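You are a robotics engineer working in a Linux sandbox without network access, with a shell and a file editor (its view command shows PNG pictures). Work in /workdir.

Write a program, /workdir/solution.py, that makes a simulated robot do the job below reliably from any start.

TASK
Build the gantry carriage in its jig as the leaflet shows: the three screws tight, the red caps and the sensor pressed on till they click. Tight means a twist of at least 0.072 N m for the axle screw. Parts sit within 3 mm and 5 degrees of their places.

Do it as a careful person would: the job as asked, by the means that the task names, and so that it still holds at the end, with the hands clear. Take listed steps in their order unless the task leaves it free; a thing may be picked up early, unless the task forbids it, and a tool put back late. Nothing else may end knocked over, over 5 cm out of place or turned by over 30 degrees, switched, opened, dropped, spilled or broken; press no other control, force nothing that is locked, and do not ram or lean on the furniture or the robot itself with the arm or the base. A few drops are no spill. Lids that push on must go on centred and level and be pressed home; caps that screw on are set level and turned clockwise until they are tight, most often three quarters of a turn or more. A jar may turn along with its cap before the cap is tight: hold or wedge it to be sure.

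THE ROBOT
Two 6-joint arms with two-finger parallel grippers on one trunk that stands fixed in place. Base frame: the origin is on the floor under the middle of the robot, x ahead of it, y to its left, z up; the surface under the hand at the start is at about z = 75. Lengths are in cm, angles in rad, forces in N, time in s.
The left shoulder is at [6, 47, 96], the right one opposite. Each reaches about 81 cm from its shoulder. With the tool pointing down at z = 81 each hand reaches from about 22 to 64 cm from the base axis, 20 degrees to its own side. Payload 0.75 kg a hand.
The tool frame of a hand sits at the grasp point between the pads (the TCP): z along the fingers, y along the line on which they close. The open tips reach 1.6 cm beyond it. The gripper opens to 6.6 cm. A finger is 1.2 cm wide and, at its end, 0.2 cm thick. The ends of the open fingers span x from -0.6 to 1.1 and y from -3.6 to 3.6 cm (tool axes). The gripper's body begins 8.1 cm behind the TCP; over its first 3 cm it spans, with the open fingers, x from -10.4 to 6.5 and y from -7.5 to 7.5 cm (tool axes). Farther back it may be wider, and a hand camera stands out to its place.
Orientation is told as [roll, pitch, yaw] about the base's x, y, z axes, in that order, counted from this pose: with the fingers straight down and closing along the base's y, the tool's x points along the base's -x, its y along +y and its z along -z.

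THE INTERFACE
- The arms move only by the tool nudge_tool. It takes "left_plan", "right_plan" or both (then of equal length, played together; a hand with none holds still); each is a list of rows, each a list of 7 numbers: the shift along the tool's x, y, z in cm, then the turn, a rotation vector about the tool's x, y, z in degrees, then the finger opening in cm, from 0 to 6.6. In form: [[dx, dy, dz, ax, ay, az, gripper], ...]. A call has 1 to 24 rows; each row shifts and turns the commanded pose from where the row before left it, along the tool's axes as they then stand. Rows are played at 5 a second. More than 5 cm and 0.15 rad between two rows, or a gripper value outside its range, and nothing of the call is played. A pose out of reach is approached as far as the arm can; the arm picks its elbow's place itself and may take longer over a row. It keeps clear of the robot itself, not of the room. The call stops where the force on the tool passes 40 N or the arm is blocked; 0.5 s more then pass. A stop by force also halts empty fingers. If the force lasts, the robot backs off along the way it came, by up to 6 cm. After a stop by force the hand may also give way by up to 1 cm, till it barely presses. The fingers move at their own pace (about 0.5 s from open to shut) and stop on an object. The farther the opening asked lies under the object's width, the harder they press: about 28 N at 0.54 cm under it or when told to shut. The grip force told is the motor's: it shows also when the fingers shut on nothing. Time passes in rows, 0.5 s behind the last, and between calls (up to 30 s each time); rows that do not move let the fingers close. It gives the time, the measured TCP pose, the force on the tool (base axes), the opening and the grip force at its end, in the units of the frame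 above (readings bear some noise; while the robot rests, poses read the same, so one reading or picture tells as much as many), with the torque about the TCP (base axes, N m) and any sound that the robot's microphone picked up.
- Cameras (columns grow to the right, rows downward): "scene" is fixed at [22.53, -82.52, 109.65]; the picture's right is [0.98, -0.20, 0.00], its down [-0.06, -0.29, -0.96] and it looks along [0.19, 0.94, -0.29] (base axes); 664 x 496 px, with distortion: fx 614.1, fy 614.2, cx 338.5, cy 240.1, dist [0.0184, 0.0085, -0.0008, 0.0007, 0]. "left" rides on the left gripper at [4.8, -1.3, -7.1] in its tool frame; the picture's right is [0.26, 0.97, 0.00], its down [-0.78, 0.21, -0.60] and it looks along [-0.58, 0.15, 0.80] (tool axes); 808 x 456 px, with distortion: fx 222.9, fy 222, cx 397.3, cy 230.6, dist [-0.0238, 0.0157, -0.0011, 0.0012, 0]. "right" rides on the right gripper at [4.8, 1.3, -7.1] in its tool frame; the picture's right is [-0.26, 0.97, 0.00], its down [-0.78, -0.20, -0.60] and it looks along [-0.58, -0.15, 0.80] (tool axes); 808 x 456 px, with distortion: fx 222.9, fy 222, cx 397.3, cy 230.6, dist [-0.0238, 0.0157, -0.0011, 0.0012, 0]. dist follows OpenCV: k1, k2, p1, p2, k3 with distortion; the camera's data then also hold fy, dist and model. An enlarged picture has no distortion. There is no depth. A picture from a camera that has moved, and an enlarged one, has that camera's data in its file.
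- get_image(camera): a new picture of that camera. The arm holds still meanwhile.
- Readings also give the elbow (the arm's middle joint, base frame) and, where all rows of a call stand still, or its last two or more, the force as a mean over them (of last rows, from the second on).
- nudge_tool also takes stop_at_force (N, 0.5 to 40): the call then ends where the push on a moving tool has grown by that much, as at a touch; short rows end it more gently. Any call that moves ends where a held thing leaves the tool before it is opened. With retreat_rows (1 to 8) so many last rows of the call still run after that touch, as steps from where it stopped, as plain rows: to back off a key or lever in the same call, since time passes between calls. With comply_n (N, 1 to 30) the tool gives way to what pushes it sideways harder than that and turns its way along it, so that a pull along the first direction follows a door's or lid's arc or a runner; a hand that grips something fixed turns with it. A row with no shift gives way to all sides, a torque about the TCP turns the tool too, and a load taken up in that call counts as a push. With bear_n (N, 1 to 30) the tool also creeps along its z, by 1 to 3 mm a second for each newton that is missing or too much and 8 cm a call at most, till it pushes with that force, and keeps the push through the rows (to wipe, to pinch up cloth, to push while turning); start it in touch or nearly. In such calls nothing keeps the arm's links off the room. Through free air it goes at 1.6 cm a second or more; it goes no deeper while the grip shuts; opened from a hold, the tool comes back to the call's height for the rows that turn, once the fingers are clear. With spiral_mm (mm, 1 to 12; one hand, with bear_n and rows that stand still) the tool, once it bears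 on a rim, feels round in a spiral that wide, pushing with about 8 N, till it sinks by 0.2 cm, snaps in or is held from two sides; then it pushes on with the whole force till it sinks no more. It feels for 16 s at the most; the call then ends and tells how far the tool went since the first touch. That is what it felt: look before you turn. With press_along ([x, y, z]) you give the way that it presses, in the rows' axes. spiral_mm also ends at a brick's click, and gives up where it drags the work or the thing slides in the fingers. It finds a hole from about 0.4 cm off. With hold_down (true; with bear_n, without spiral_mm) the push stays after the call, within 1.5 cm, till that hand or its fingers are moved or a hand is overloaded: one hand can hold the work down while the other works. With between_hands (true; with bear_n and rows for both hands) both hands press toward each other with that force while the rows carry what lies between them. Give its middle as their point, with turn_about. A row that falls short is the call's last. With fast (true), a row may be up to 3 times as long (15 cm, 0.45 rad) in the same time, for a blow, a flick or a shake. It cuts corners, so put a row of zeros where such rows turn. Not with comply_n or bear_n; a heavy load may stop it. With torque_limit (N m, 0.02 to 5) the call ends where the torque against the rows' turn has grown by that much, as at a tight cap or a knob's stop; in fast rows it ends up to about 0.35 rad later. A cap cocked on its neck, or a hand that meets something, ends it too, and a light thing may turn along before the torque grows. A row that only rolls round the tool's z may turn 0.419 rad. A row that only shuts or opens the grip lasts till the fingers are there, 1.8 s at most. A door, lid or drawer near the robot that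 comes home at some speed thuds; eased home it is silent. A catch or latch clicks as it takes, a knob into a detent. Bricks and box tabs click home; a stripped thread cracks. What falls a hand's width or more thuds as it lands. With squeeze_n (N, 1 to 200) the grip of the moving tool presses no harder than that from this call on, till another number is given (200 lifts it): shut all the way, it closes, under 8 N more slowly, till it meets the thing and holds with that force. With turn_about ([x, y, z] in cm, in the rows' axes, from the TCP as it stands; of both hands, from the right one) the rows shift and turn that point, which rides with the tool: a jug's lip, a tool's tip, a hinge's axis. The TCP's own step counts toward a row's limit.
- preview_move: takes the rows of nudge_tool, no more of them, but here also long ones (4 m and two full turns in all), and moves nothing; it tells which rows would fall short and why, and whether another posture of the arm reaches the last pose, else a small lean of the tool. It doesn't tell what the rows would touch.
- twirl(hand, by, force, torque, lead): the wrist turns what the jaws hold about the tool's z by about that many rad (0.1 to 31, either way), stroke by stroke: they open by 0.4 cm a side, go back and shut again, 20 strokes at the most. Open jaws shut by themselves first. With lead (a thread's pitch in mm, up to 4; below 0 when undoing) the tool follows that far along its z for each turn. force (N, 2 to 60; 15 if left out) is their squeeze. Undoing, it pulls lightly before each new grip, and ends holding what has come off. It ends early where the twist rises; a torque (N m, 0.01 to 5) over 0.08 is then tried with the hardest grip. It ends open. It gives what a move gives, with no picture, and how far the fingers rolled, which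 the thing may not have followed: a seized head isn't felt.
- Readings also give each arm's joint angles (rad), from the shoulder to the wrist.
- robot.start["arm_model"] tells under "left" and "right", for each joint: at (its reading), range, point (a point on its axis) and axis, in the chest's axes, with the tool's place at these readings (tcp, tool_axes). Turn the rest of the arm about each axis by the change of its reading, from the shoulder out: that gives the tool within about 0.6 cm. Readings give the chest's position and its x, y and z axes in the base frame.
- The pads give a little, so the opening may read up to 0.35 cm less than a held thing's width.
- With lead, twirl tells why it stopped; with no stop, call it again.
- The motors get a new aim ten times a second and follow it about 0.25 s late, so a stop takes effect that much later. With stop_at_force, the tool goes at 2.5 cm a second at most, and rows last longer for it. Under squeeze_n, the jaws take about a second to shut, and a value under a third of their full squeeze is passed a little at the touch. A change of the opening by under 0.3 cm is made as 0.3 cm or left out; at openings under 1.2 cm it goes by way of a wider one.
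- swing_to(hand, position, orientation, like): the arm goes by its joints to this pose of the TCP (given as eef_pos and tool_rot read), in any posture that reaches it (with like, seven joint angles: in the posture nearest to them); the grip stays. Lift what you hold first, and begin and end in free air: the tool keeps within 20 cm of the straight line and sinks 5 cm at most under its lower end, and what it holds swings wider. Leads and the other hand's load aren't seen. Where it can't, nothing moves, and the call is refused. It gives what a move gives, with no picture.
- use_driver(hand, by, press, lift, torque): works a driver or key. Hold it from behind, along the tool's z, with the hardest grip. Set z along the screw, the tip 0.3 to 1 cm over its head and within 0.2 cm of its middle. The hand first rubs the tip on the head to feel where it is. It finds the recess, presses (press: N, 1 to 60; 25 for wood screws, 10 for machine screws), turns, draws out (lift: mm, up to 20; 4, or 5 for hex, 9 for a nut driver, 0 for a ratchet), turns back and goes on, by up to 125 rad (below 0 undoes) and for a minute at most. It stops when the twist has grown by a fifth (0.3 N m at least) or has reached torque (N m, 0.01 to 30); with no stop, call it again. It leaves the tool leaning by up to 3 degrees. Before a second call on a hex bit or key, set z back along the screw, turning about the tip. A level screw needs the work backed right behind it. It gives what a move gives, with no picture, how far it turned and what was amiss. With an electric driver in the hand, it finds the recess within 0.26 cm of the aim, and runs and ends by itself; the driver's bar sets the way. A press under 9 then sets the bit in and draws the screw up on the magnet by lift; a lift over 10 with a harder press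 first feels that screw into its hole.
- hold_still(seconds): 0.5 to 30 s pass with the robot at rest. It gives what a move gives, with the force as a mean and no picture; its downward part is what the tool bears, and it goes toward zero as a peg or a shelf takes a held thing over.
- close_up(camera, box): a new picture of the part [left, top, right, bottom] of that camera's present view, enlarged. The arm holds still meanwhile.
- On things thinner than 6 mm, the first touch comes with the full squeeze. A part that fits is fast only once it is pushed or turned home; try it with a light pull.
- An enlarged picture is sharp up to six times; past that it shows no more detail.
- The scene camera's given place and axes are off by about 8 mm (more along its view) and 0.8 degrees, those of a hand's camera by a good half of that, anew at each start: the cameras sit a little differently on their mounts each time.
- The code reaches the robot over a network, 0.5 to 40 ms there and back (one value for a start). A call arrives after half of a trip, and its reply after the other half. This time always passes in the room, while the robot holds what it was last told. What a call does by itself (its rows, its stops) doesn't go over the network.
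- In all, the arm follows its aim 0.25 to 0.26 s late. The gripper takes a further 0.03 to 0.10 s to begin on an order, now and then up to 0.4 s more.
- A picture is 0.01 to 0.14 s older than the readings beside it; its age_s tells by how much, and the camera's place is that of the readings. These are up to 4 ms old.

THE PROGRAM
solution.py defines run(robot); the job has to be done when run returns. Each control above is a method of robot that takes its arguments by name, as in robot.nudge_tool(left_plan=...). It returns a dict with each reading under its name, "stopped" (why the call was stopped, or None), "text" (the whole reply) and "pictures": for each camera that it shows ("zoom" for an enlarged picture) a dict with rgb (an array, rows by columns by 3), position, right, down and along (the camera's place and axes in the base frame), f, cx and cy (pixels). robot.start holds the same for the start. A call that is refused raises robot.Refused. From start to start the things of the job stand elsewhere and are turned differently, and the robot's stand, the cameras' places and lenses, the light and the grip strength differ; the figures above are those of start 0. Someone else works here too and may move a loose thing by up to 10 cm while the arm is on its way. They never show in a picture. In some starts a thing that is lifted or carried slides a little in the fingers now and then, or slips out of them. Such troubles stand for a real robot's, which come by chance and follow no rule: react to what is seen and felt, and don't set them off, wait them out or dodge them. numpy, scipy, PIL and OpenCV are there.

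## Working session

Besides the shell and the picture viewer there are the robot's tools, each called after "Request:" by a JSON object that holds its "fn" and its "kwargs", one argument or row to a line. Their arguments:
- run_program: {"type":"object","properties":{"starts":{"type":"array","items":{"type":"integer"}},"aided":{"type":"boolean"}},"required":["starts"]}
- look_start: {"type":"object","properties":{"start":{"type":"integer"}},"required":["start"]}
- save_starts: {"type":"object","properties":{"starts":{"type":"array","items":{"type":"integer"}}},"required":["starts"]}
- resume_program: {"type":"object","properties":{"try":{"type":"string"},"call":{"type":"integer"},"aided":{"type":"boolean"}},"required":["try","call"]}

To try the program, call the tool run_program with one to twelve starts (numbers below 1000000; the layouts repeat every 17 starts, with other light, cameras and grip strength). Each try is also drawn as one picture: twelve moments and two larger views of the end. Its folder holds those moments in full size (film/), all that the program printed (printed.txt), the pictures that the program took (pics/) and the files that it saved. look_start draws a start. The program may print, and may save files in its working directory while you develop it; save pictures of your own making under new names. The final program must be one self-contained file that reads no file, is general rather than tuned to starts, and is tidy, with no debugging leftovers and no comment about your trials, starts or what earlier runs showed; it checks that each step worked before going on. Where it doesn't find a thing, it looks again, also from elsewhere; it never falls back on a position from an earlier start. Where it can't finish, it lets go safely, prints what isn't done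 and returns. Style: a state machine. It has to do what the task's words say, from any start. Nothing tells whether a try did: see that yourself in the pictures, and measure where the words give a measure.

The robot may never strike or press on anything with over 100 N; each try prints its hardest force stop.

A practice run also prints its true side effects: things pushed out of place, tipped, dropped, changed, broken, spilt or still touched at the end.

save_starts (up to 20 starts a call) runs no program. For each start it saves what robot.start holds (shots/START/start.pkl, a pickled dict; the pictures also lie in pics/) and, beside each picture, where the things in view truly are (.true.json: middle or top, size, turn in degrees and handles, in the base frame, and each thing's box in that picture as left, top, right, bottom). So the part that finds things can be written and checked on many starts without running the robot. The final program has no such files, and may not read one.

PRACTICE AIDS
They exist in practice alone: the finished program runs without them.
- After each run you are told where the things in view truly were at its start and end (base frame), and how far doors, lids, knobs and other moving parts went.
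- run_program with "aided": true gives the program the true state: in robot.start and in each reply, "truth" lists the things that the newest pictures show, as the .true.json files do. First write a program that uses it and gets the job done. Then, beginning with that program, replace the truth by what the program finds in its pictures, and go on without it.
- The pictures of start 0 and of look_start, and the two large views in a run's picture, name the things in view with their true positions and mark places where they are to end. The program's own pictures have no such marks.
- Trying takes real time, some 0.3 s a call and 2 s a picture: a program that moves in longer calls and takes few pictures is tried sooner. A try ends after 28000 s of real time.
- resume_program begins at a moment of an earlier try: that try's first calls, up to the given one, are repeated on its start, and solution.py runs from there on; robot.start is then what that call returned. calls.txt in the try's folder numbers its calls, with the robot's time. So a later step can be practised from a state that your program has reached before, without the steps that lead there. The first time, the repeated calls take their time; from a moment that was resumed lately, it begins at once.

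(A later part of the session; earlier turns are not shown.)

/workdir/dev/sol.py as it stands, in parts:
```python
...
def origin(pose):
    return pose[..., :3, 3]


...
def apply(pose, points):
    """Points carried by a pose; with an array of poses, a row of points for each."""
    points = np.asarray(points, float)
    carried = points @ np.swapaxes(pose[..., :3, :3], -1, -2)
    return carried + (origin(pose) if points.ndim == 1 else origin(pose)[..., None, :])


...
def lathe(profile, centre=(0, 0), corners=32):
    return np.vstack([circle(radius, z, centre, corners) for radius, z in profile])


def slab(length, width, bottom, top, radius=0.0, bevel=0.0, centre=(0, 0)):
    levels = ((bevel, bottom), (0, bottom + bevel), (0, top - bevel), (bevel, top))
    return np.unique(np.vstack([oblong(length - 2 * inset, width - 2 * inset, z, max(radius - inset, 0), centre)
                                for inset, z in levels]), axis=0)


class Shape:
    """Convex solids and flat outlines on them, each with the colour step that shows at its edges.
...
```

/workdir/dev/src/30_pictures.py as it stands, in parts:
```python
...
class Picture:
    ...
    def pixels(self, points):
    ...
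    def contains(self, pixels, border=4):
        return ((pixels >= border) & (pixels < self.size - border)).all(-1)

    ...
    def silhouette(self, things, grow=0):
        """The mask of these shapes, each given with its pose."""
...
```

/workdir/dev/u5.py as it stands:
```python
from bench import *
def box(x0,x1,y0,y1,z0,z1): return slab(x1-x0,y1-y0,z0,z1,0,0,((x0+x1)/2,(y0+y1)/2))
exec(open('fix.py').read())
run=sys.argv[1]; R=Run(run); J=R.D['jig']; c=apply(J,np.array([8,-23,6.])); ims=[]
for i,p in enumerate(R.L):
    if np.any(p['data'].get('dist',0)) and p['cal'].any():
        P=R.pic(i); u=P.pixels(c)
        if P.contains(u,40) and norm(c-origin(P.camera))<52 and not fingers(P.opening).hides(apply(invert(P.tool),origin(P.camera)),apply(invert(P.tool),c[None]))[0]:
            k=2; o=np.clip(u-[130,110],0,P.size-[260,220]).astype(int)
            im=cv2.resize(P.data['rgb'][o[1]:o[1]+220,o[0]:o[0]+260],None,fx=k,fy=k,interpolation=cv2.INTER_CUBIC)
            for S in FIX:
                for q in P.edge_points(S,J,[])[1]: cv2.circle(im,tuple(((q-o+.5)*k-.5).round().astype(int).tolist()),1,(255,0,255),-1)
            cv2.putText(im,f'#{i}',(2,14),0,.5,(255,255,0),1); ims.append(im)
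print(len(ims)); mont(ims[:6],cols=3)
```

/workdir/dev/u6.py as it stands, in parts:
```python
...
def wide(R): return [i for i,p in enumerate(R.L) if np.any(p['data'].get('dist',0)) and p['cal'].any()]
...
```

```bash
cd /workdir/dev; cat > u8.py <<'EOF'
from u6 import *
def box(x0,x1,y0,y1,z0,z1): return slab(x1-x0,y1-y0,z0,z1,0,0,((x0+x1)/2,(y0+y1)/2))
def cyl(x,y,r,z0,z1): return lathe([(r,z0),(r,z1)],(x,y),12)
M={'block':(box,[8,15,-34,-15,0,7.3]),'bar':(box,[1.2,4.2,-27.2,-14.8,0,2.2]),'driver':(box,[9.3,13.8,-22.3,-18.2,12,23]),'blue':(cyl,[11.5,-29.5,1.4,10,20])}
def masks(P):
    r,b=np.moveaxis(P.tint,2,0); g=P.rgb[...,1]
    return {'mat':P.strangeness<1,'block':(abs(r-.27)<.2)&(abs(b+.55)<.35),'driver':(r>.6)&(b<-.4),'blue':(b>.35)&(r<-.2),'bar':(np.hypot(r,b)<.2)&(g>100)}
for run in sys.argv[1:]:
    R=Run(run); J=R.D['jig']; c=apply(J,np.array([8,-23,6.])); PS=[]
    for i in wide(R):
        P=R.pic(i)
        if P.contains(P.pixels(c),10) and norm(c-origin(P.camera))<60: P.m={k:v.astype('f4') for k,v in masks(P).items()}; P.cam=P.camera; PS.append(P)
    out={}
    for n,(f,x) in M.items():
        def cost(x):
            e=0
            for P in PS:
                s=np.zeros(P.m['mat'].shape,'u1'); cv2.fillConvexPoly(s,cv2.convexHull((16*np.clip(P.pixels(apply(J,f(*x))),-2e3,2e3)).astype('i4')),255,cv2.LINE_AA,4)
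                e+=np.vdot(s,P.w[n])/255
            return e
        for P in PS:
            near=P.silhouette([(Shape([(f(*x),None)]),J)],14)
            other=P.m['mat']+(P.m['block']+P.m['bar'] if n in('driver','blue') else 0)
            P.w=getattr(P,'w',{}); P.w[n]=(other-P.m[n]*near*(P.m['mat']==0)*(1 if n!='bar' else .5)+0.03).astype('f4')
        x=np.array(x,float)
        for step in (.6,.3,.15,.08,.05):
            for rep in range(2):
              for k in range(len(x)):
                if n in('block','bar') and k==4: continue
                x=min((x+d*step*np.eye(len(x))[k] for d in(0,-1,1)),key=cost)
        out[n]=x
    print(run,len(PS),out)
EOF
python3 u8.py 044_start0 044_start7 045_start10 045_start14 044_start3 045_start12 | sed 's/array//g; s/  */ /g'
```

```text
044_start0 8 {'block': ([ 8.55, 15.35, -34.45, -15.55, 0. , 7.1 ]), 'bar': ([ 1.35, 4.63, -26.8 , -14.27, 0. , 1.64]), 'driver': ([ 9.75, 13.41, -22.6 , -18.87, 12.15, 22.32]), 'blue': ([ 11.95, -29.05, 1.4 , 10.15, 19.22])}
044_start7 8 {'block': ([ 8.65, 15.5 , -34.38, -15.48, 0. , 6.87]), 'bar': ([ 1.43, 4.73, -26.75, -14.2 , 0. , 1.64]), 'driver': ([ 10.14, 13.58, -22.7 , -18.93, 11.91, 22.37]), 'blue': ([ 12.03, -29.05, 1.4 , 9.92, 19.1 ])}
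045_start10 6 {'block': ([ 8.53, 15.22, -34.35, -15.57, 0. , 6.85]), 'bar': ([ 1.35, 4.53, -26.61, -14.17, 0. , 1.79]), 'driver': ([ 10.05, 13.58, -22.6 , -18.87, 11.97, 22.32]), 'blue': ([ 12.24, -29.12, 1.4 , 9.76, 17.64])}
045_start14 8 {'block': ([ 8.65, 15.48, -34.5 , -15.45, 0. , 6.85]), 'bar': ([ 1.35, 4.8 , -26.75, -14.12, 0. , 1.52]), 'driver': ([ 9.97, 13.46, -22.67, -18.87, 11.93, 22.32]), 'blue': ([ 11.93, -29.03, 1.32, 10.04, 19.2 ])}
044_start3 11 {'block': ([ 8.25, 15.3 , -34.48, -15.55, 0. , 6.75]), 'bar': ([ 1.2 , 4.5 , -26.75, -14.27, 0. , 1.52]), 'driver': ([ 9.85, 13.41, -22.6 , -18.88, 11.75, 22.1 ]), 'blue': ([ 11.72, -29.05, 1.32, 9.85, 18.98])}
045_start12 8 {'block': ([ 8.5 , 15.33, -34.35, -15.52, 0. , 6.99]), 'bar': ([ 1.23, 4.48, -26.68, -14.2 , 0. , 1.79]), 'driver': ([ 9.88, 13.43, -22.55, -18.88, 11.97, 22.4 ]), 'blue': ([ 11.86, -28.95, 1.25, 9.84, 19.24])}
```

```bash
cd /workdir/dev; cat > fix.py <<'EOF'
FIX=[Shape([(slab(6.9,19,0,7,0,0,(12,-25)),'any'),(slab(3.7,3.9,12,22.4,0,0,(11.7,-20.75)),'any'),(slab(6.6,0.9,12,13,0,0,(11.7,-20.75)),'any'),(lathe([(1.3,10),(1.3,12)],(11.9,-20.8),12),'any'),(lathe([(1.4,10),(1.4,19.3)],(12,-29),12),'any')]),
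Shape([(slab(3.2,12.5,0,1.7,0,0,(3,-20.5)),'any'),(slab(2,15.6,0,0.3,0,0,(3,-20.5)),'any')])]
EOF
python3 u5.py 044_start7
```

```text
7
```

View /workdir/v/a.png

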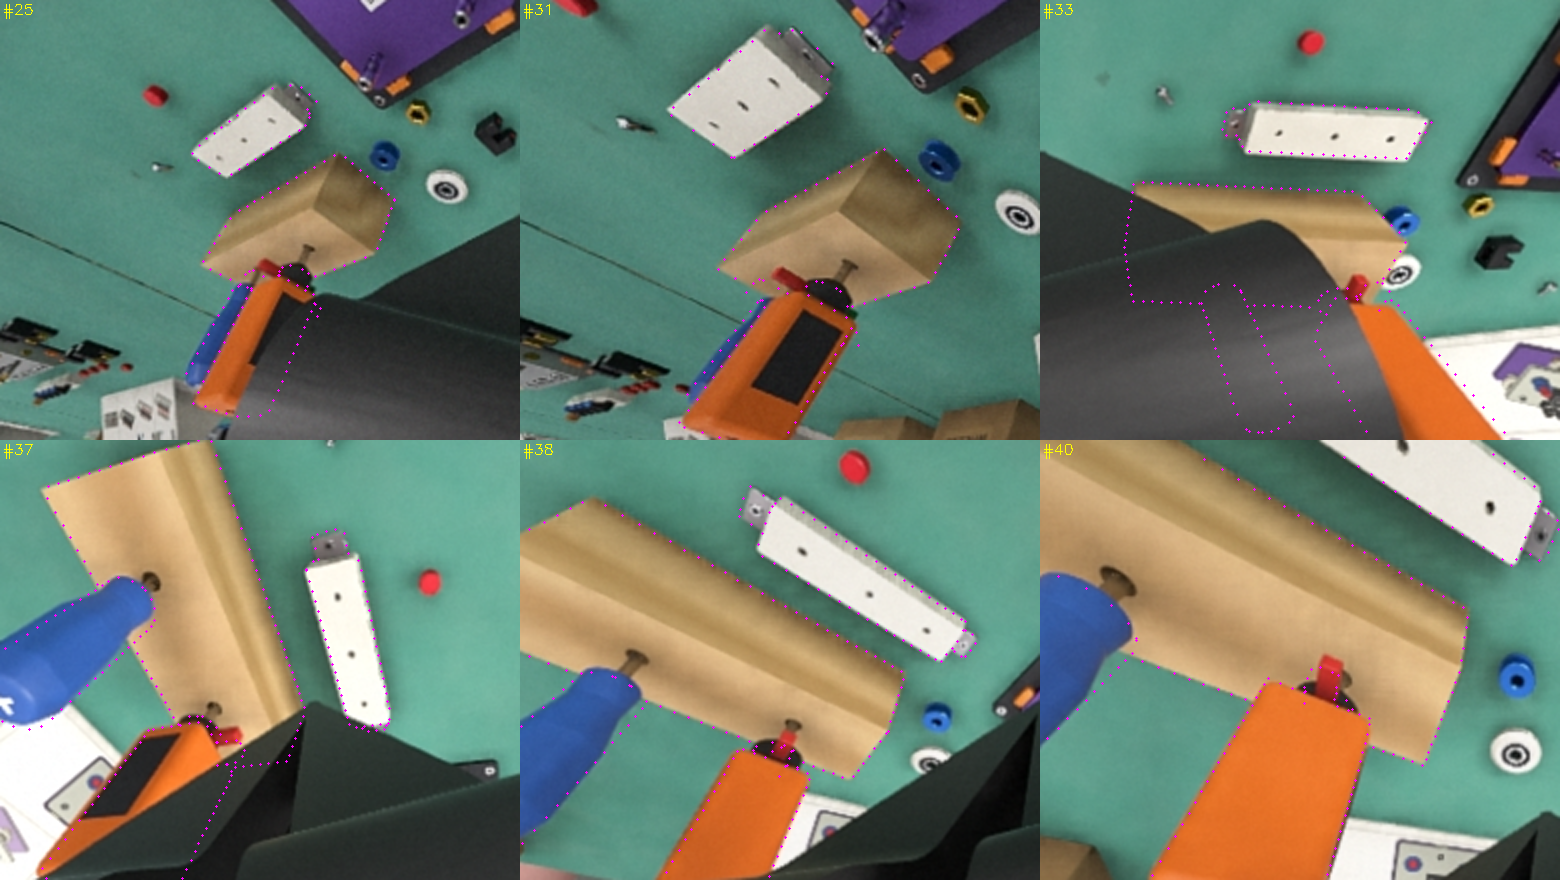

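```bash
cd /workdir/dev; wc -l src/*.py; cat src/00* src/10* src/20* src/25*
```

```text
  168 src/10_geometry.py
  149 src/20_shapes.py
   78 src/25_kinds.py
  239 src/30_pictures.py
  200 src/40_hand.py
   59 src/50_calibration.py
  133 src/60_bench.py
   92 src/65_room.py
   78 src/70_plan.py
   96 src/75_wrench.py
   78 src/80_survey.py
   34 src/85_steps.py
  326 src/90_assembly.py
 1730 total
"""Builds the gantry carriage in its jig, step by step as the leaflet shows.

The hands first survey the bench and calibrate themselves on the jig. Every part then goes through
one state machine: find it, plan a grasp, pick it, fit it and inspect the result. Parts that lie
the wrong way up or out of the fitting hand's reach are set down once more on the way.
Lengths are in cm, angles in rad, forces in N. A pose is a 4 x 4 matrix.
"""
import itertools
from dataclasses import dataclass, field
from enum import Enum, auto
from functools import cached_property

import cv2
import numpy as np
from scipy import ndimage
from scipy.optimize import least_squares, minimize
from scipy.spatial import ConvexHull
from scipy.spatial.transform import Rotation

deg = np.radians
norm = np.linalg.norm
UP = np.array([0.0, 0.0, 1.0])
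BENCH_TOP = 75.0


class Trouble(Exception):
    """A step did not work out; the state machine decides what to try next."""


# ------------------------------------------------------------------------------------------ poses

def turn(axis, angle):
    """Pose that turns about coordinate axis 0, 1 or 2; an array of angles gives an array of poses."""
    angle = np.asarray(angle, float)
    pose = np.tile(np.eye(4), angle.shape + (1, 1))
    i, j = (axis + 1) % 3, (axis + 2) % 3
    pose[..., i, i] = pose[..., j, j] = np.cos(angle)
    pose[..., j, i] = np.sin(angle)
    pose[..., i, j] = -np.sin(angle)
    return pose


def shift(offset):
    offset = np.asarray(offset, float)
    pose = np.tile(np.eye(4), offset.shape[:-1] + (1, 1))
    pose[..., :3, 3] = offset
    return pose


def origin(pose):
    return pose[..., :3, 3]


def moved_to(pose, point):
    return shift(point - origin(pose)) @ pose


def lifted(pose, height):
    return shift(np.multiply.outer(height, UP)) @ pose


def invert(pose):
    return np.linalg.inv(pose)


def apply(pose, points):
    """Points carried by a pose; with an array of poses, a row of points for each."""
    points = np.asarray(points, float)
    carried = points @ np.swapaxes(pose[..., :3, :3], -1, -2)
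    return carried + (origin(pose) if points.ndim == 1 else origin(pose)[..., None, :])


def from_twist(twist):
    """Pose from a rotation vector followed by a shift."""
    pose = shift(twist[3:])
    pose[:3, :3] = Rotation.from_rotvec(twist[:3]).as_matrix()
    return pose


def to_twist(pose):
    return np.concatenate([Rotation.from_matrix(pose[..., :3, :3]).as_rotvec(), origin(pose)], -1)


def heading(vector):
    return np.arctan2(vector[..., 1], vector[..., 0])


def angle_between(a, b):
    return np.arctan2(norm(np.cross(a, b), axis=-1), (a * b).sum(-1))


def spread(angles, lengths):
    """Standard deviations of a twist: three angles in degrees and three lengths."""
    return np.r_[deg(np.broadcast_to(angles, 3)), np.broadcast_to(lengths, 3)]


def pointing(yaw, pitch=0.0, roll=0.0):
    """Tool attitude: fingers down, swung forward by pitch about the closing line, turned by yaw."""
    return turn(2, yaw) @ turn(0, roll) @ turn(1, np.pi - np.asarray(pitch))


# ------------------------------------------------------------------------------------- kinematics

class Linkage:
    """The six joints of one arm. The side is +1 for the left arm and -1 for the right."""
    UPPER, CRANK, FORE, HAND = np.hypot(30.0, 6.0), np.arctan2(6.0, 30.0), 30.0, 19.97
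    LOWEST = np.array([-1.2, -1.5, 0.62, -2.0, 0.33, -2.88])
    HIGHEST = np.array([1.6, 1.16, 2.75, 2.0, 2.08, 2.88])

    def __init__(self, side):
        self.sign = -side
        self.shoulder = np.array([6.0, 47.0 * side, 96.0])

    def frames(self, q):
        """The frame behind each joint, then that of the tool."""
        q = np.moveaxis(np.asarray(q), -1, 0)
        waist = shift(self.shoulder) @ turn(2, self.sign * q[0])
        upper = waist @ turn(1, q[1])
        fore = upper @ shift([6.0, 0.0, 30.0]) @ turn(1, q[2])
        wrist = fore @ shift(self.FORE * UP) @ turn(2, self.sign * q[3])
        bent = wrist @ turn(1, q[4])
        rolled = bent @ turn(2, self.sign * q[5])
        return waist, upper, fore, wrist, bent, rolled, rolled @ shift(self.HAND * UP)

    def pose(self, q):
        return self.frames(q)[-1]

    def steps(self, postures):
        """The twists from each posture's tool pose to the next, in the tool's axes."""
        poses = self.pose(postures)
        return to_twist(invert(poses[:-1]) @ poses[1:])

    def jacobian(self, q, point):
        """How the joints turn the tool (rows 0 to 2) and move a point riding on it (rows 3 to 5)."""
        frames = self.frames(q)[:6]
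        axes = np.array([f[:3, k] * (self.sign if k == 2 else 1) for f, k in zip(frames, (2, 1, 1, 2, 1, 2))])
        return np.vstack([axes.T, np.cross(axes, point - origin(np.array(frames))).T])

    def solve(self, pose):
        """Joint angles for a pose, or NaN where the arm is too short."""
        wrist = origin(pose) - self.HAND * pose[..., :3, 2] - self.shoulder
        cosine = ((wrist ** 2).sum(-1) - self.UPPER ** 2 - self.FORE ** 2) / (2 * self.UPPER * self.FORE)
        bend = np.arccos(np.where(abs(cosine) < 1, cosine, np.nan))
        lean = (np.arctan2(norm(wrist[..., :2], axis=-1), wrist[..., 2])
                - np.arctan2(self.FORE * np.sin(bend), self.UPPER + self.FORE * np.cos(bend)))
        rest = turn(1, -lean - bend) @ turn(2, -heading(wrist)) @ pose
        return np.stack([self.sign * heading(wrist), lean - self.CRANK, bend + self.CRANK,
                         self.sign * heading(rest[..., :3, 2]), np.arccos(np.clip(rest[..., 2, 2], -1, 1)),
                         self.sign * np.arctan2(rest[..., 2, 1], -rest[..., 2, 0])], -1)

    def strain(self, q):
        """How awkward a posture is: small when easy, infinite when out of range."""
        margin = np.minimum(q - self.LOWEST, self.HIGHEST - q)
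        with np.errstate(invalid='ignore'):
            inside = (margin > 0).all(-1)
        tight = np.clip(1 - margin / [0.2, 0.1, 0.5, 1.2, 0.3, 0.15], 0, None) ** 2 @ [1, 1, 2.5, 2, 1, 0.5]
        return np.where(inside, tight + 0.05 * q[..., 5] ** 2, np.inf)

    def load(self, q):
        """Rough torque of the arm's own weight about each joint, in N m."""
        elbow, wrist, tool = (origin(self.frames(q)[k]) for k in (2, 3, 6))
        torque = np.zeros(6)
        for point, weight, joints in (((self.shoulder + elbow) / 2, 8, 2), ((elbow + wrist) / 2, 8, 3),
                                      (0.6 * wrist + 0.4 * tool, 9, 6)):
            torque[:joints] -= weight * self.jacobian(q, point)[5, :joints] / 100
        return torque


# ----------------------------------------------------------------------------------------- shapes

# Colour step from the outside to the inside of an edge; 'any' takes a step of whatever colour.
EDGE_COLOURS = dict(purple=(0, -0.9, 0.9), warm=(0.7, 0, -0.7), red=(0.8, -0.8, 0), blue=(0, -0.8, 0.8),
                    light=(0.35, 0.35, 0.35), dark=(-0.35, -0.35, -0.35), any=(0, 0, 0))


def circle(radius, z, centre=(0, 0), corners=32):
    a = np.arange(corners) * 2 * np.pi / corners
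    return np.c_[centre[0] + radius * np.cos(a), centre[1] + radius * np.sin(a), np.full(corners, z)]


def oblong(length, width, z, radius=0.0, centre=(0, 0)):
    arc = np.linspace(0, np.pi / 2, 5 if radius else 1)
    corners = [np.c_[sx * (length / 2 - radius) + radius * np.cos(arc + k * np.pi / 2),
                     sy * (width / 2 - radius) + radius * np.sin(arc + k * np.pi / 2)]
               for k, (sx, sy) in enumerate(((1, 1), (-1, 1), (-1, -1), (1, -1)))]
    return np.c_[np.vstack(corners) + centre, np.full(4 * len(arc), z)]


def lathe(profile, centre=(0, 0), corners=32):
    return np.vstack([circle(radius, z, centre, corners) for radius, z in profile])


def slab(length, width, bottom, top, radius=0.0, bevel=0.0, centre=(0, 0)):
    levels = ((bevel, bottom), (0, bottom + bevel), (0, top - bevel), (bevel, top))
    return np.unique(np.vstack([oblong(length - 2 * inset, width - 2 * inset, z, max(radius - inset, 0), centre)
                                for inset, z in levels]), axis=0)


class Shape:
    """Convex solids and flat outlines on them, each with the colour step that shows at its edges.

    A bore is a prism along z, given by its corners, that can be seen through.
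    """

    def __init__(self, solids, outlines=(), bore=None):
        self.bore = bore
        self.solids = [points for points, _ in solids]
        self.points = np.vstack(self.solids)
        self.planes, edges = [], []
        for points, colour in solids:
            hull = ConvexHull(points)
            self.planes.append(np.unique(hull.equations.round(5), axis=0))
            normals = hull.equations[:, :3]
            for face, k in itertools.product(range(len(normals) if colour else 0), range(3)):
                other = hull.neighbors[face, k]
                if other > face and normals[face] @ normals[other] < 0.99999:
                    ends = points[np.delete(hull.simplices[face], k)]
                    edges.append([*ends, normals[face], normals[other], normals[face] + normals[other],
                                  EDGE_COLOURS[colour]])
        for points, colour in outlines:
            following = np.roll(points, -1, 0)
            normal = np.cross(points, following).sum(0)
            normal /= norm(normal)
            edges += [[a, b, normal, np.zeros(3), np.cross(b - a, normal), EDGE_COLOURS[colour]]
                      for a, b in zip(points, following)]
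        edges = np.array(edges, float).reshape(-1, 6, 3).transpose(1, 0, 2)
        self.start, self.end, self.face, self.other_face, self.outward, self.colour = edges

    def hides(self, eye, points, margin=-0.015):
        """Which of the points lie behind one of the solids, grown by the margin."""
        hidden = np.zeros(len(points), bool)
        for planes in self.planes:
            slope = (points - eye) @ planes[:, :3].T
            crossing = (margin - planes[:, :3] @ eye - planes[:, 3]) / np.where(abs(slope) < 1e-9, 1e-9, slope)
            enter, leave = np.where(slope < 0, crossing, 0).max(1), np.where(slope >= 0, crossing, 9).min(1)
            hidden |= (enter < leave) & (enter < 1 - 0.12 / norm(points - eye, axis=1))
        if self.bore is not None:
            mouth = points + (eye - points) * ((self.bore[0, 2] - points[:, 2]) / (eye[2] - points[:, 2]))[:, None]
            sides = ConvexHull(self.bore[:, :2]).equations
            hidden &= (np.stack([mouth, points])[..., :2] @ sides[:, :2].T + sides[:, 2]).max((0, 2)) > 0.002
        return hidden

    def visible_edges(self, eye, gap):
        """Edge points an angle apart as seen from the eye, with their direction, outward side and colour."""
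        sight = eye - (self.start + self.end) / 2
        distance = norm(sight, axis=1)
        grazing = 0.12 * distance * ~self.other_face.any(1)
        shown = np.flatnonzero(((self.face * sight).sum(1) > grazing) != ((self.other_face * sight).sum(1) > 0))
        along = self.end - self.start
        lengths = (norm(np.cross(along, sight), axis=1) / distance ** 2)[shown]
        marks = np.arange(gap / 2, lengths.sum(), gap)
        k = np.searchsorted(np.cumsum(lengths), marks)
        edge = shown[k]
        points = self.end[edge] - ((np.cumsum(lengths)[k] - marks) / lengths[k])[:, None] * along[edge]
        keep = ~self.hides(eye, points)
        return points[keep], along[edge][keep], self.outward[edge][keep], self.colour[edge][keep]


def tube(shape, bore, corners=32, outlines=()):
    """A hollow part as it shows against any background, with both rims of its bore, which tell its tilt."""
    rims = [circle(bore, z, corners=corners) for z in (0.08, shape.points[:, 2].max() - 0.08)]
    return Shape([(solid, 'any') for solid in shape.solids], [(rim, 'any') for rim in rims] + list(outlines), rims[1])


# The jig's frame lies on the bench under its middle, with x towards the pair of posts.
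POSTS = ((3.6, 4.2), (3.6, -4.2), (-3.6, 0.0))
BASE_TOP, POST_TOP = 1.35, 4.5
PINS, STUD = ((-2.0, 3.8), (-2.0, -3.8)), (3.8, 0.0)
PLATE_TOP, PIN_FOOT, PIN_TOP, STUD_TOP = 0.6, 0.8, 3.1, 1.3

JIG = Shape([(slab(14.4, 16.4, 0, 0.57, 0.6, 0.04), 'dark'), (slab(11, 13, 0.57, BASE_TOP, 0.75, 0.05), None)]
            + [(slab(*size, 0.57, 1.2, 0, 0.1, (sx * x, sy * y)), 'warm')
               for size, x, y in (((0.8, 2.0), 5.93, 4.7), ((2.0, 0.8), 3.7, 6.93)) for sx in (1, -1) for sy in (1, -1)]
            + [(lathe([(0.5, BASE_TOP), (0.5, POST_TOP - 0.1), (0.4, POST_TOP)], post), 'any') for post in POSTS],
            [(oblong(11, 13, BASE_TOP, 0.75), 'purple'), (oblong(1.1, 4.4, BASE_TOP + 0.01, 0, (0.6, 0)), 'light')])

ROUND_SPACER_SHAPE = Shape([(lathe([(0.74, 0), (0.8, 0.06), (0.8, 0.94), (0.74, 1)]), None)],
                           [(circle(0.8, 0.945), 'light'), (circle(0.52, 0.92), 'dark')])
HEX_SPACER_SHAPE = Shape([(lathe([(0.92, 0), (0.98, 0.05), (0.98, 0.95), (0.92, 1)], corners=6), None)],
                         [(circle(0.98, 0.955, corners=6), 'warm'), (circle(0.52, 0.92, corners=6), 'dark')])
BEARING = [(circle(1.15, 1.1), 'dark'), (circle(0.73, 1.1), 'light')]
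WHEEL_SHAPE = Shape([(lathe([(1.61, 0), (1.95, 0.3), (1.95, 0.8), (1.61, 1.1)]), 'light')], BEARING)
PLATE_SHAPE = Shape([(slab(10.4, 12.4, 0, PLATE_TOP, 0.7, 0.04), None),
               (slab(2.4, 3.6, 0.5, 2.6, 0.25, 0.1, (0.2, 0)), 'dark'), (slab(0.7, 1.3, 0.55, STUD_TOP, 0, 0.08, STUD), 'warm')]
              + [(lathe(profile, pin), 'any') for pin in PINS for profile in (
                  [(0.4, PIN_FOOT), (0.4, PIN_TOP - 0.12), (0.28, PIN_TOP)], [(0.6, PLATE_TOP), (0.6, PIN_FOOT)])],
              [(oblong(10.3, 12.3, PLATE_TOP, 0.65), 'light')] + [(circle(0.35, PLATE_TOP, post), 'any') for post in POSTS])
SHANK, HEAD = [(0.18, 0), (0.25, 0.1), (0.25, 1.2)], [(0.455, 1.2), (0.455, 1.41), (0.435, 1.53), (0.365, 1.6)]
SCREW_SHAPE = Shape([(lathe(profile, corners=16), 'any') for profile in (SHANK, HEAD)],
                    [(circle(radius, 1.6, corners=16), 'any') for radius in (0.275, 0.365)])
SCREW_RINGS = lathe(SHANK + HEAD + [(0.275, 1.601), (0.01, 1.601)], corners=16).reshape(-1, 16, 3)
SCREW_FACETS = np.stack([SCREW_RINGS[:-1], np.roll(SCREW_RINGS[:-1], -1, 1), np.roll(SCREW_RINGS[1:], -1, 1),
                         SCREW_RINGS[1:]], 2).reshape(-1, 4, 3)
IDLER_SHAPE = Shape([(lathe([(1.2, 0), (1.2, 0.1), (1.05, 0.2)]), 'blue'), (lathe([(1.05, 0.2), (1.05, 1.2)]), None),
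               (lathe([(1.05, 1.2), (1.2, 1.3), (1.2, 1.4)]), 'blue')], [(circle(0.5, 1.4), 'dark')])
CAP_SHAPE = Shape([(lathe([(0.67, 0), (0.7, 0.03), (0.7, 0.98), (0.58, 1.1)]), 'red')])
SENSOR_SHAPE = Shape([(slab(1.6, 2.8, 0, 1.04, 0, 0.05), 'dark')]
               + [(slab(1.6, 0.95, 1.0, 2.2, 0, 0.06, (0, y)), 'dark') for y in (0.92, -0.92)],
               [(circle(0.14, 2.22, (0, y), 12), 'red') for y in (0.92, -0.92)])

TIP = np.array([0.38, 0.0, 1.65])  # middle between the ends of the fingers, in the tool frame
TIP_HALF_WIDTH = 0.49


def finger_section(depth, opening):
    """Corners of one finger's cross-section, so far behind its end."""
    taper = min(depth, 7.5)
    xs = (TIP[0] - TIP_HALF_WIDTH - 0.36 * taper, TIP[0] + TIP_HALF_WIDTH + 0.2 * taper)
    ys = (opening / 2 + 0.097 * taper, opening / 2 + min(0.16 + 0.447 * depth, 3.0))
    return np.array([(x, y, TIP[2] - depth) for x in xs for y in ys])


def fingers(opening, length=9.5):
    finger = np.vstack([finger_section(min(depth, length), opening) for depth in (0, 6.4, 9.5)])
    return Shape([(finger, 'dark'), (finger * [1, -1, 1], 'dark')])


# ------------------------------------------------------------------------------------------ parts

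@dataclass
class Grasp:
    """A pose of the tool in a part's frame, the part's width there and what speaks against it."""
    pose: np.ndarray
    width: float
    cost: float


def pinches(centre, width, reach, pitches, yaws=(0,), offsets=(0,)):
    """Grasps whose fingertips go so far beyond a point of the part, from several directions (degrees)."""
    return [Grasp(shift(centre) @ pointing(deg(yaw), deg(pitch)) @ shift([offset, 0, reach] - TIP), width, abs(offset))
            for yaw, pitch, offset in itertools.product(yaws, pitches, offsets)]


@dataclass(eq=False)
class Kind:
    """A sort of part. Its frame lies in the middle of its underside, as it sits in the carriage."""
    name: str
    shape: Shape
    colour: str
    folds: int  # how often it looks the same in a turn about its axis
    grasps: list
    tips: tuple = (0,)  # the ways it is found lying, in degrees about its y axis
    rests: tuple = (0,)  # the ways it may be set down
    close_shape: Shape = None  # what shows of it from close by, off the mat

    def __post_init__(self):
        self.close_shape = self.close_shape or self.shape
        self.symmetries = turn(2, np.arange(self.folds) * 2 * np.pi / self.folds)
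        self.middle = self.shape.points[:, 2].max() / 2 * UP
        self.radius = norm(self.shape.points - self.middle, axis=1).max()

    def lying(self, place, yaw, tip):
        """Its pose with the middle over a place on the bench."""
        pose = turn(1, deg(tip)) @ shift(-self.middle)
        return shift(place - apply(pose, self.shape.points)[:, 2].min() * UP) @ turn(2, yaw) @ pose

    def guesses(self, place, yaw):
        """The ways it may lie at a place, of which the first has this yaw."""
        turns = 12 if self is SCREW else {ROUND: 1, 6: 3}.get(self.folds, 8)
        yaws = yaw + np.arange(turns) * 2 * np.pi / turns / (6 if self.folds == 6 else 1)
        return [self.lying(place, yaw, tip) for yaw in yaws for tip in self.tips]


ROUND = 24
LEANS = range(-45, 46, 5)
ROUND_SPACER = Kind('round spacer', ROUND_SPACER_SHAPE, 'grey', ROUND, pinches((0, 0, 0.62), 1.6, 0.27, LEANS),
                    close_shape=tube(ROUND_SPACER_SHAPE, 0.52))
HEX_SPACER = Kind('hexagon spacer', HEX_SPACER_SHAPE, 'yellow', 6, pinches((0, 0, 0.62), 1.7, 0.27, LEANS),
                  close_shape=tube(HEX_SPACER_SHAPE, 0.52, 6))
WHEEL = Kind('guide wheel', WHEEL_SHAPE, 'grey', ROUND, pinches((0, 0, 0.6), 3.9, 0.32, LEANS),
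             close_shape=tube(WHEEL_SHAPE, 0.52, outlines=BEARING))
PLATE = Kind('tool plate', PLATE_SHAPE, 'grey', 1, pinches((0.2, 0, 1.7), 3.6, 0.5, LEANS, (0, 180))
             + pinches((0.2, 0, 1.7), 2.4, 0.5, LEANS, (90, 270)))
SCREW = Kind('axle screw', SCREW_SHAPE, 'grey', ROUND,
             pinches((0, 0, 1.34), 0.9, 0.22, range(-110, 111, 5), offsets=(-0.16, 0, 0.16)), (78, 115), (78,))
IDLER = Kind('belt idler', IDLER_SHAPE, 'blue', ROUND, pinches((0, 0, 0.9), 2.4, 0.4, LEANS),
             close_shape=tube(IDLER_SHAPE, 0.42))
CAP = Kind('idler cap', CAP_SHAPE, 'red', ROUND, pinches((0, 0, 0.7), 1.4, 0.3, LEANS))
SENSOR = Kind('home sensor', SENSOR_SHAPE, 'black', 2, pinches((0, 0, 1.2), 2.8, 0.35, range(-120, 121, 10))
              + [Grasp(shift([0, y, 1.1]) @ turn(1, deg(side)) @ grasp.pose, 2.2, 0.5) for y in (-0.85, 0.85)
                 for side in (-90, 90) for grasp in pinches((0, 0, 0), 2.2, 0.3, LEANS, (90, 270))], (90, 0), (90, 0))
KINDS = (ROUND_SPACER, HEX_SPACER, WHEEL, PLATE, SCREW, IDLER, CAP, SENSOR)


@dataclass(eq=False)
class Part:
    kind: Kind
    pose: np.ndarray
    fitted: bool = False

    @property
    def middle(self):
        return apply(self.pose, self.kind.middle)

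cat: 'src/00*': No such file or directory
```

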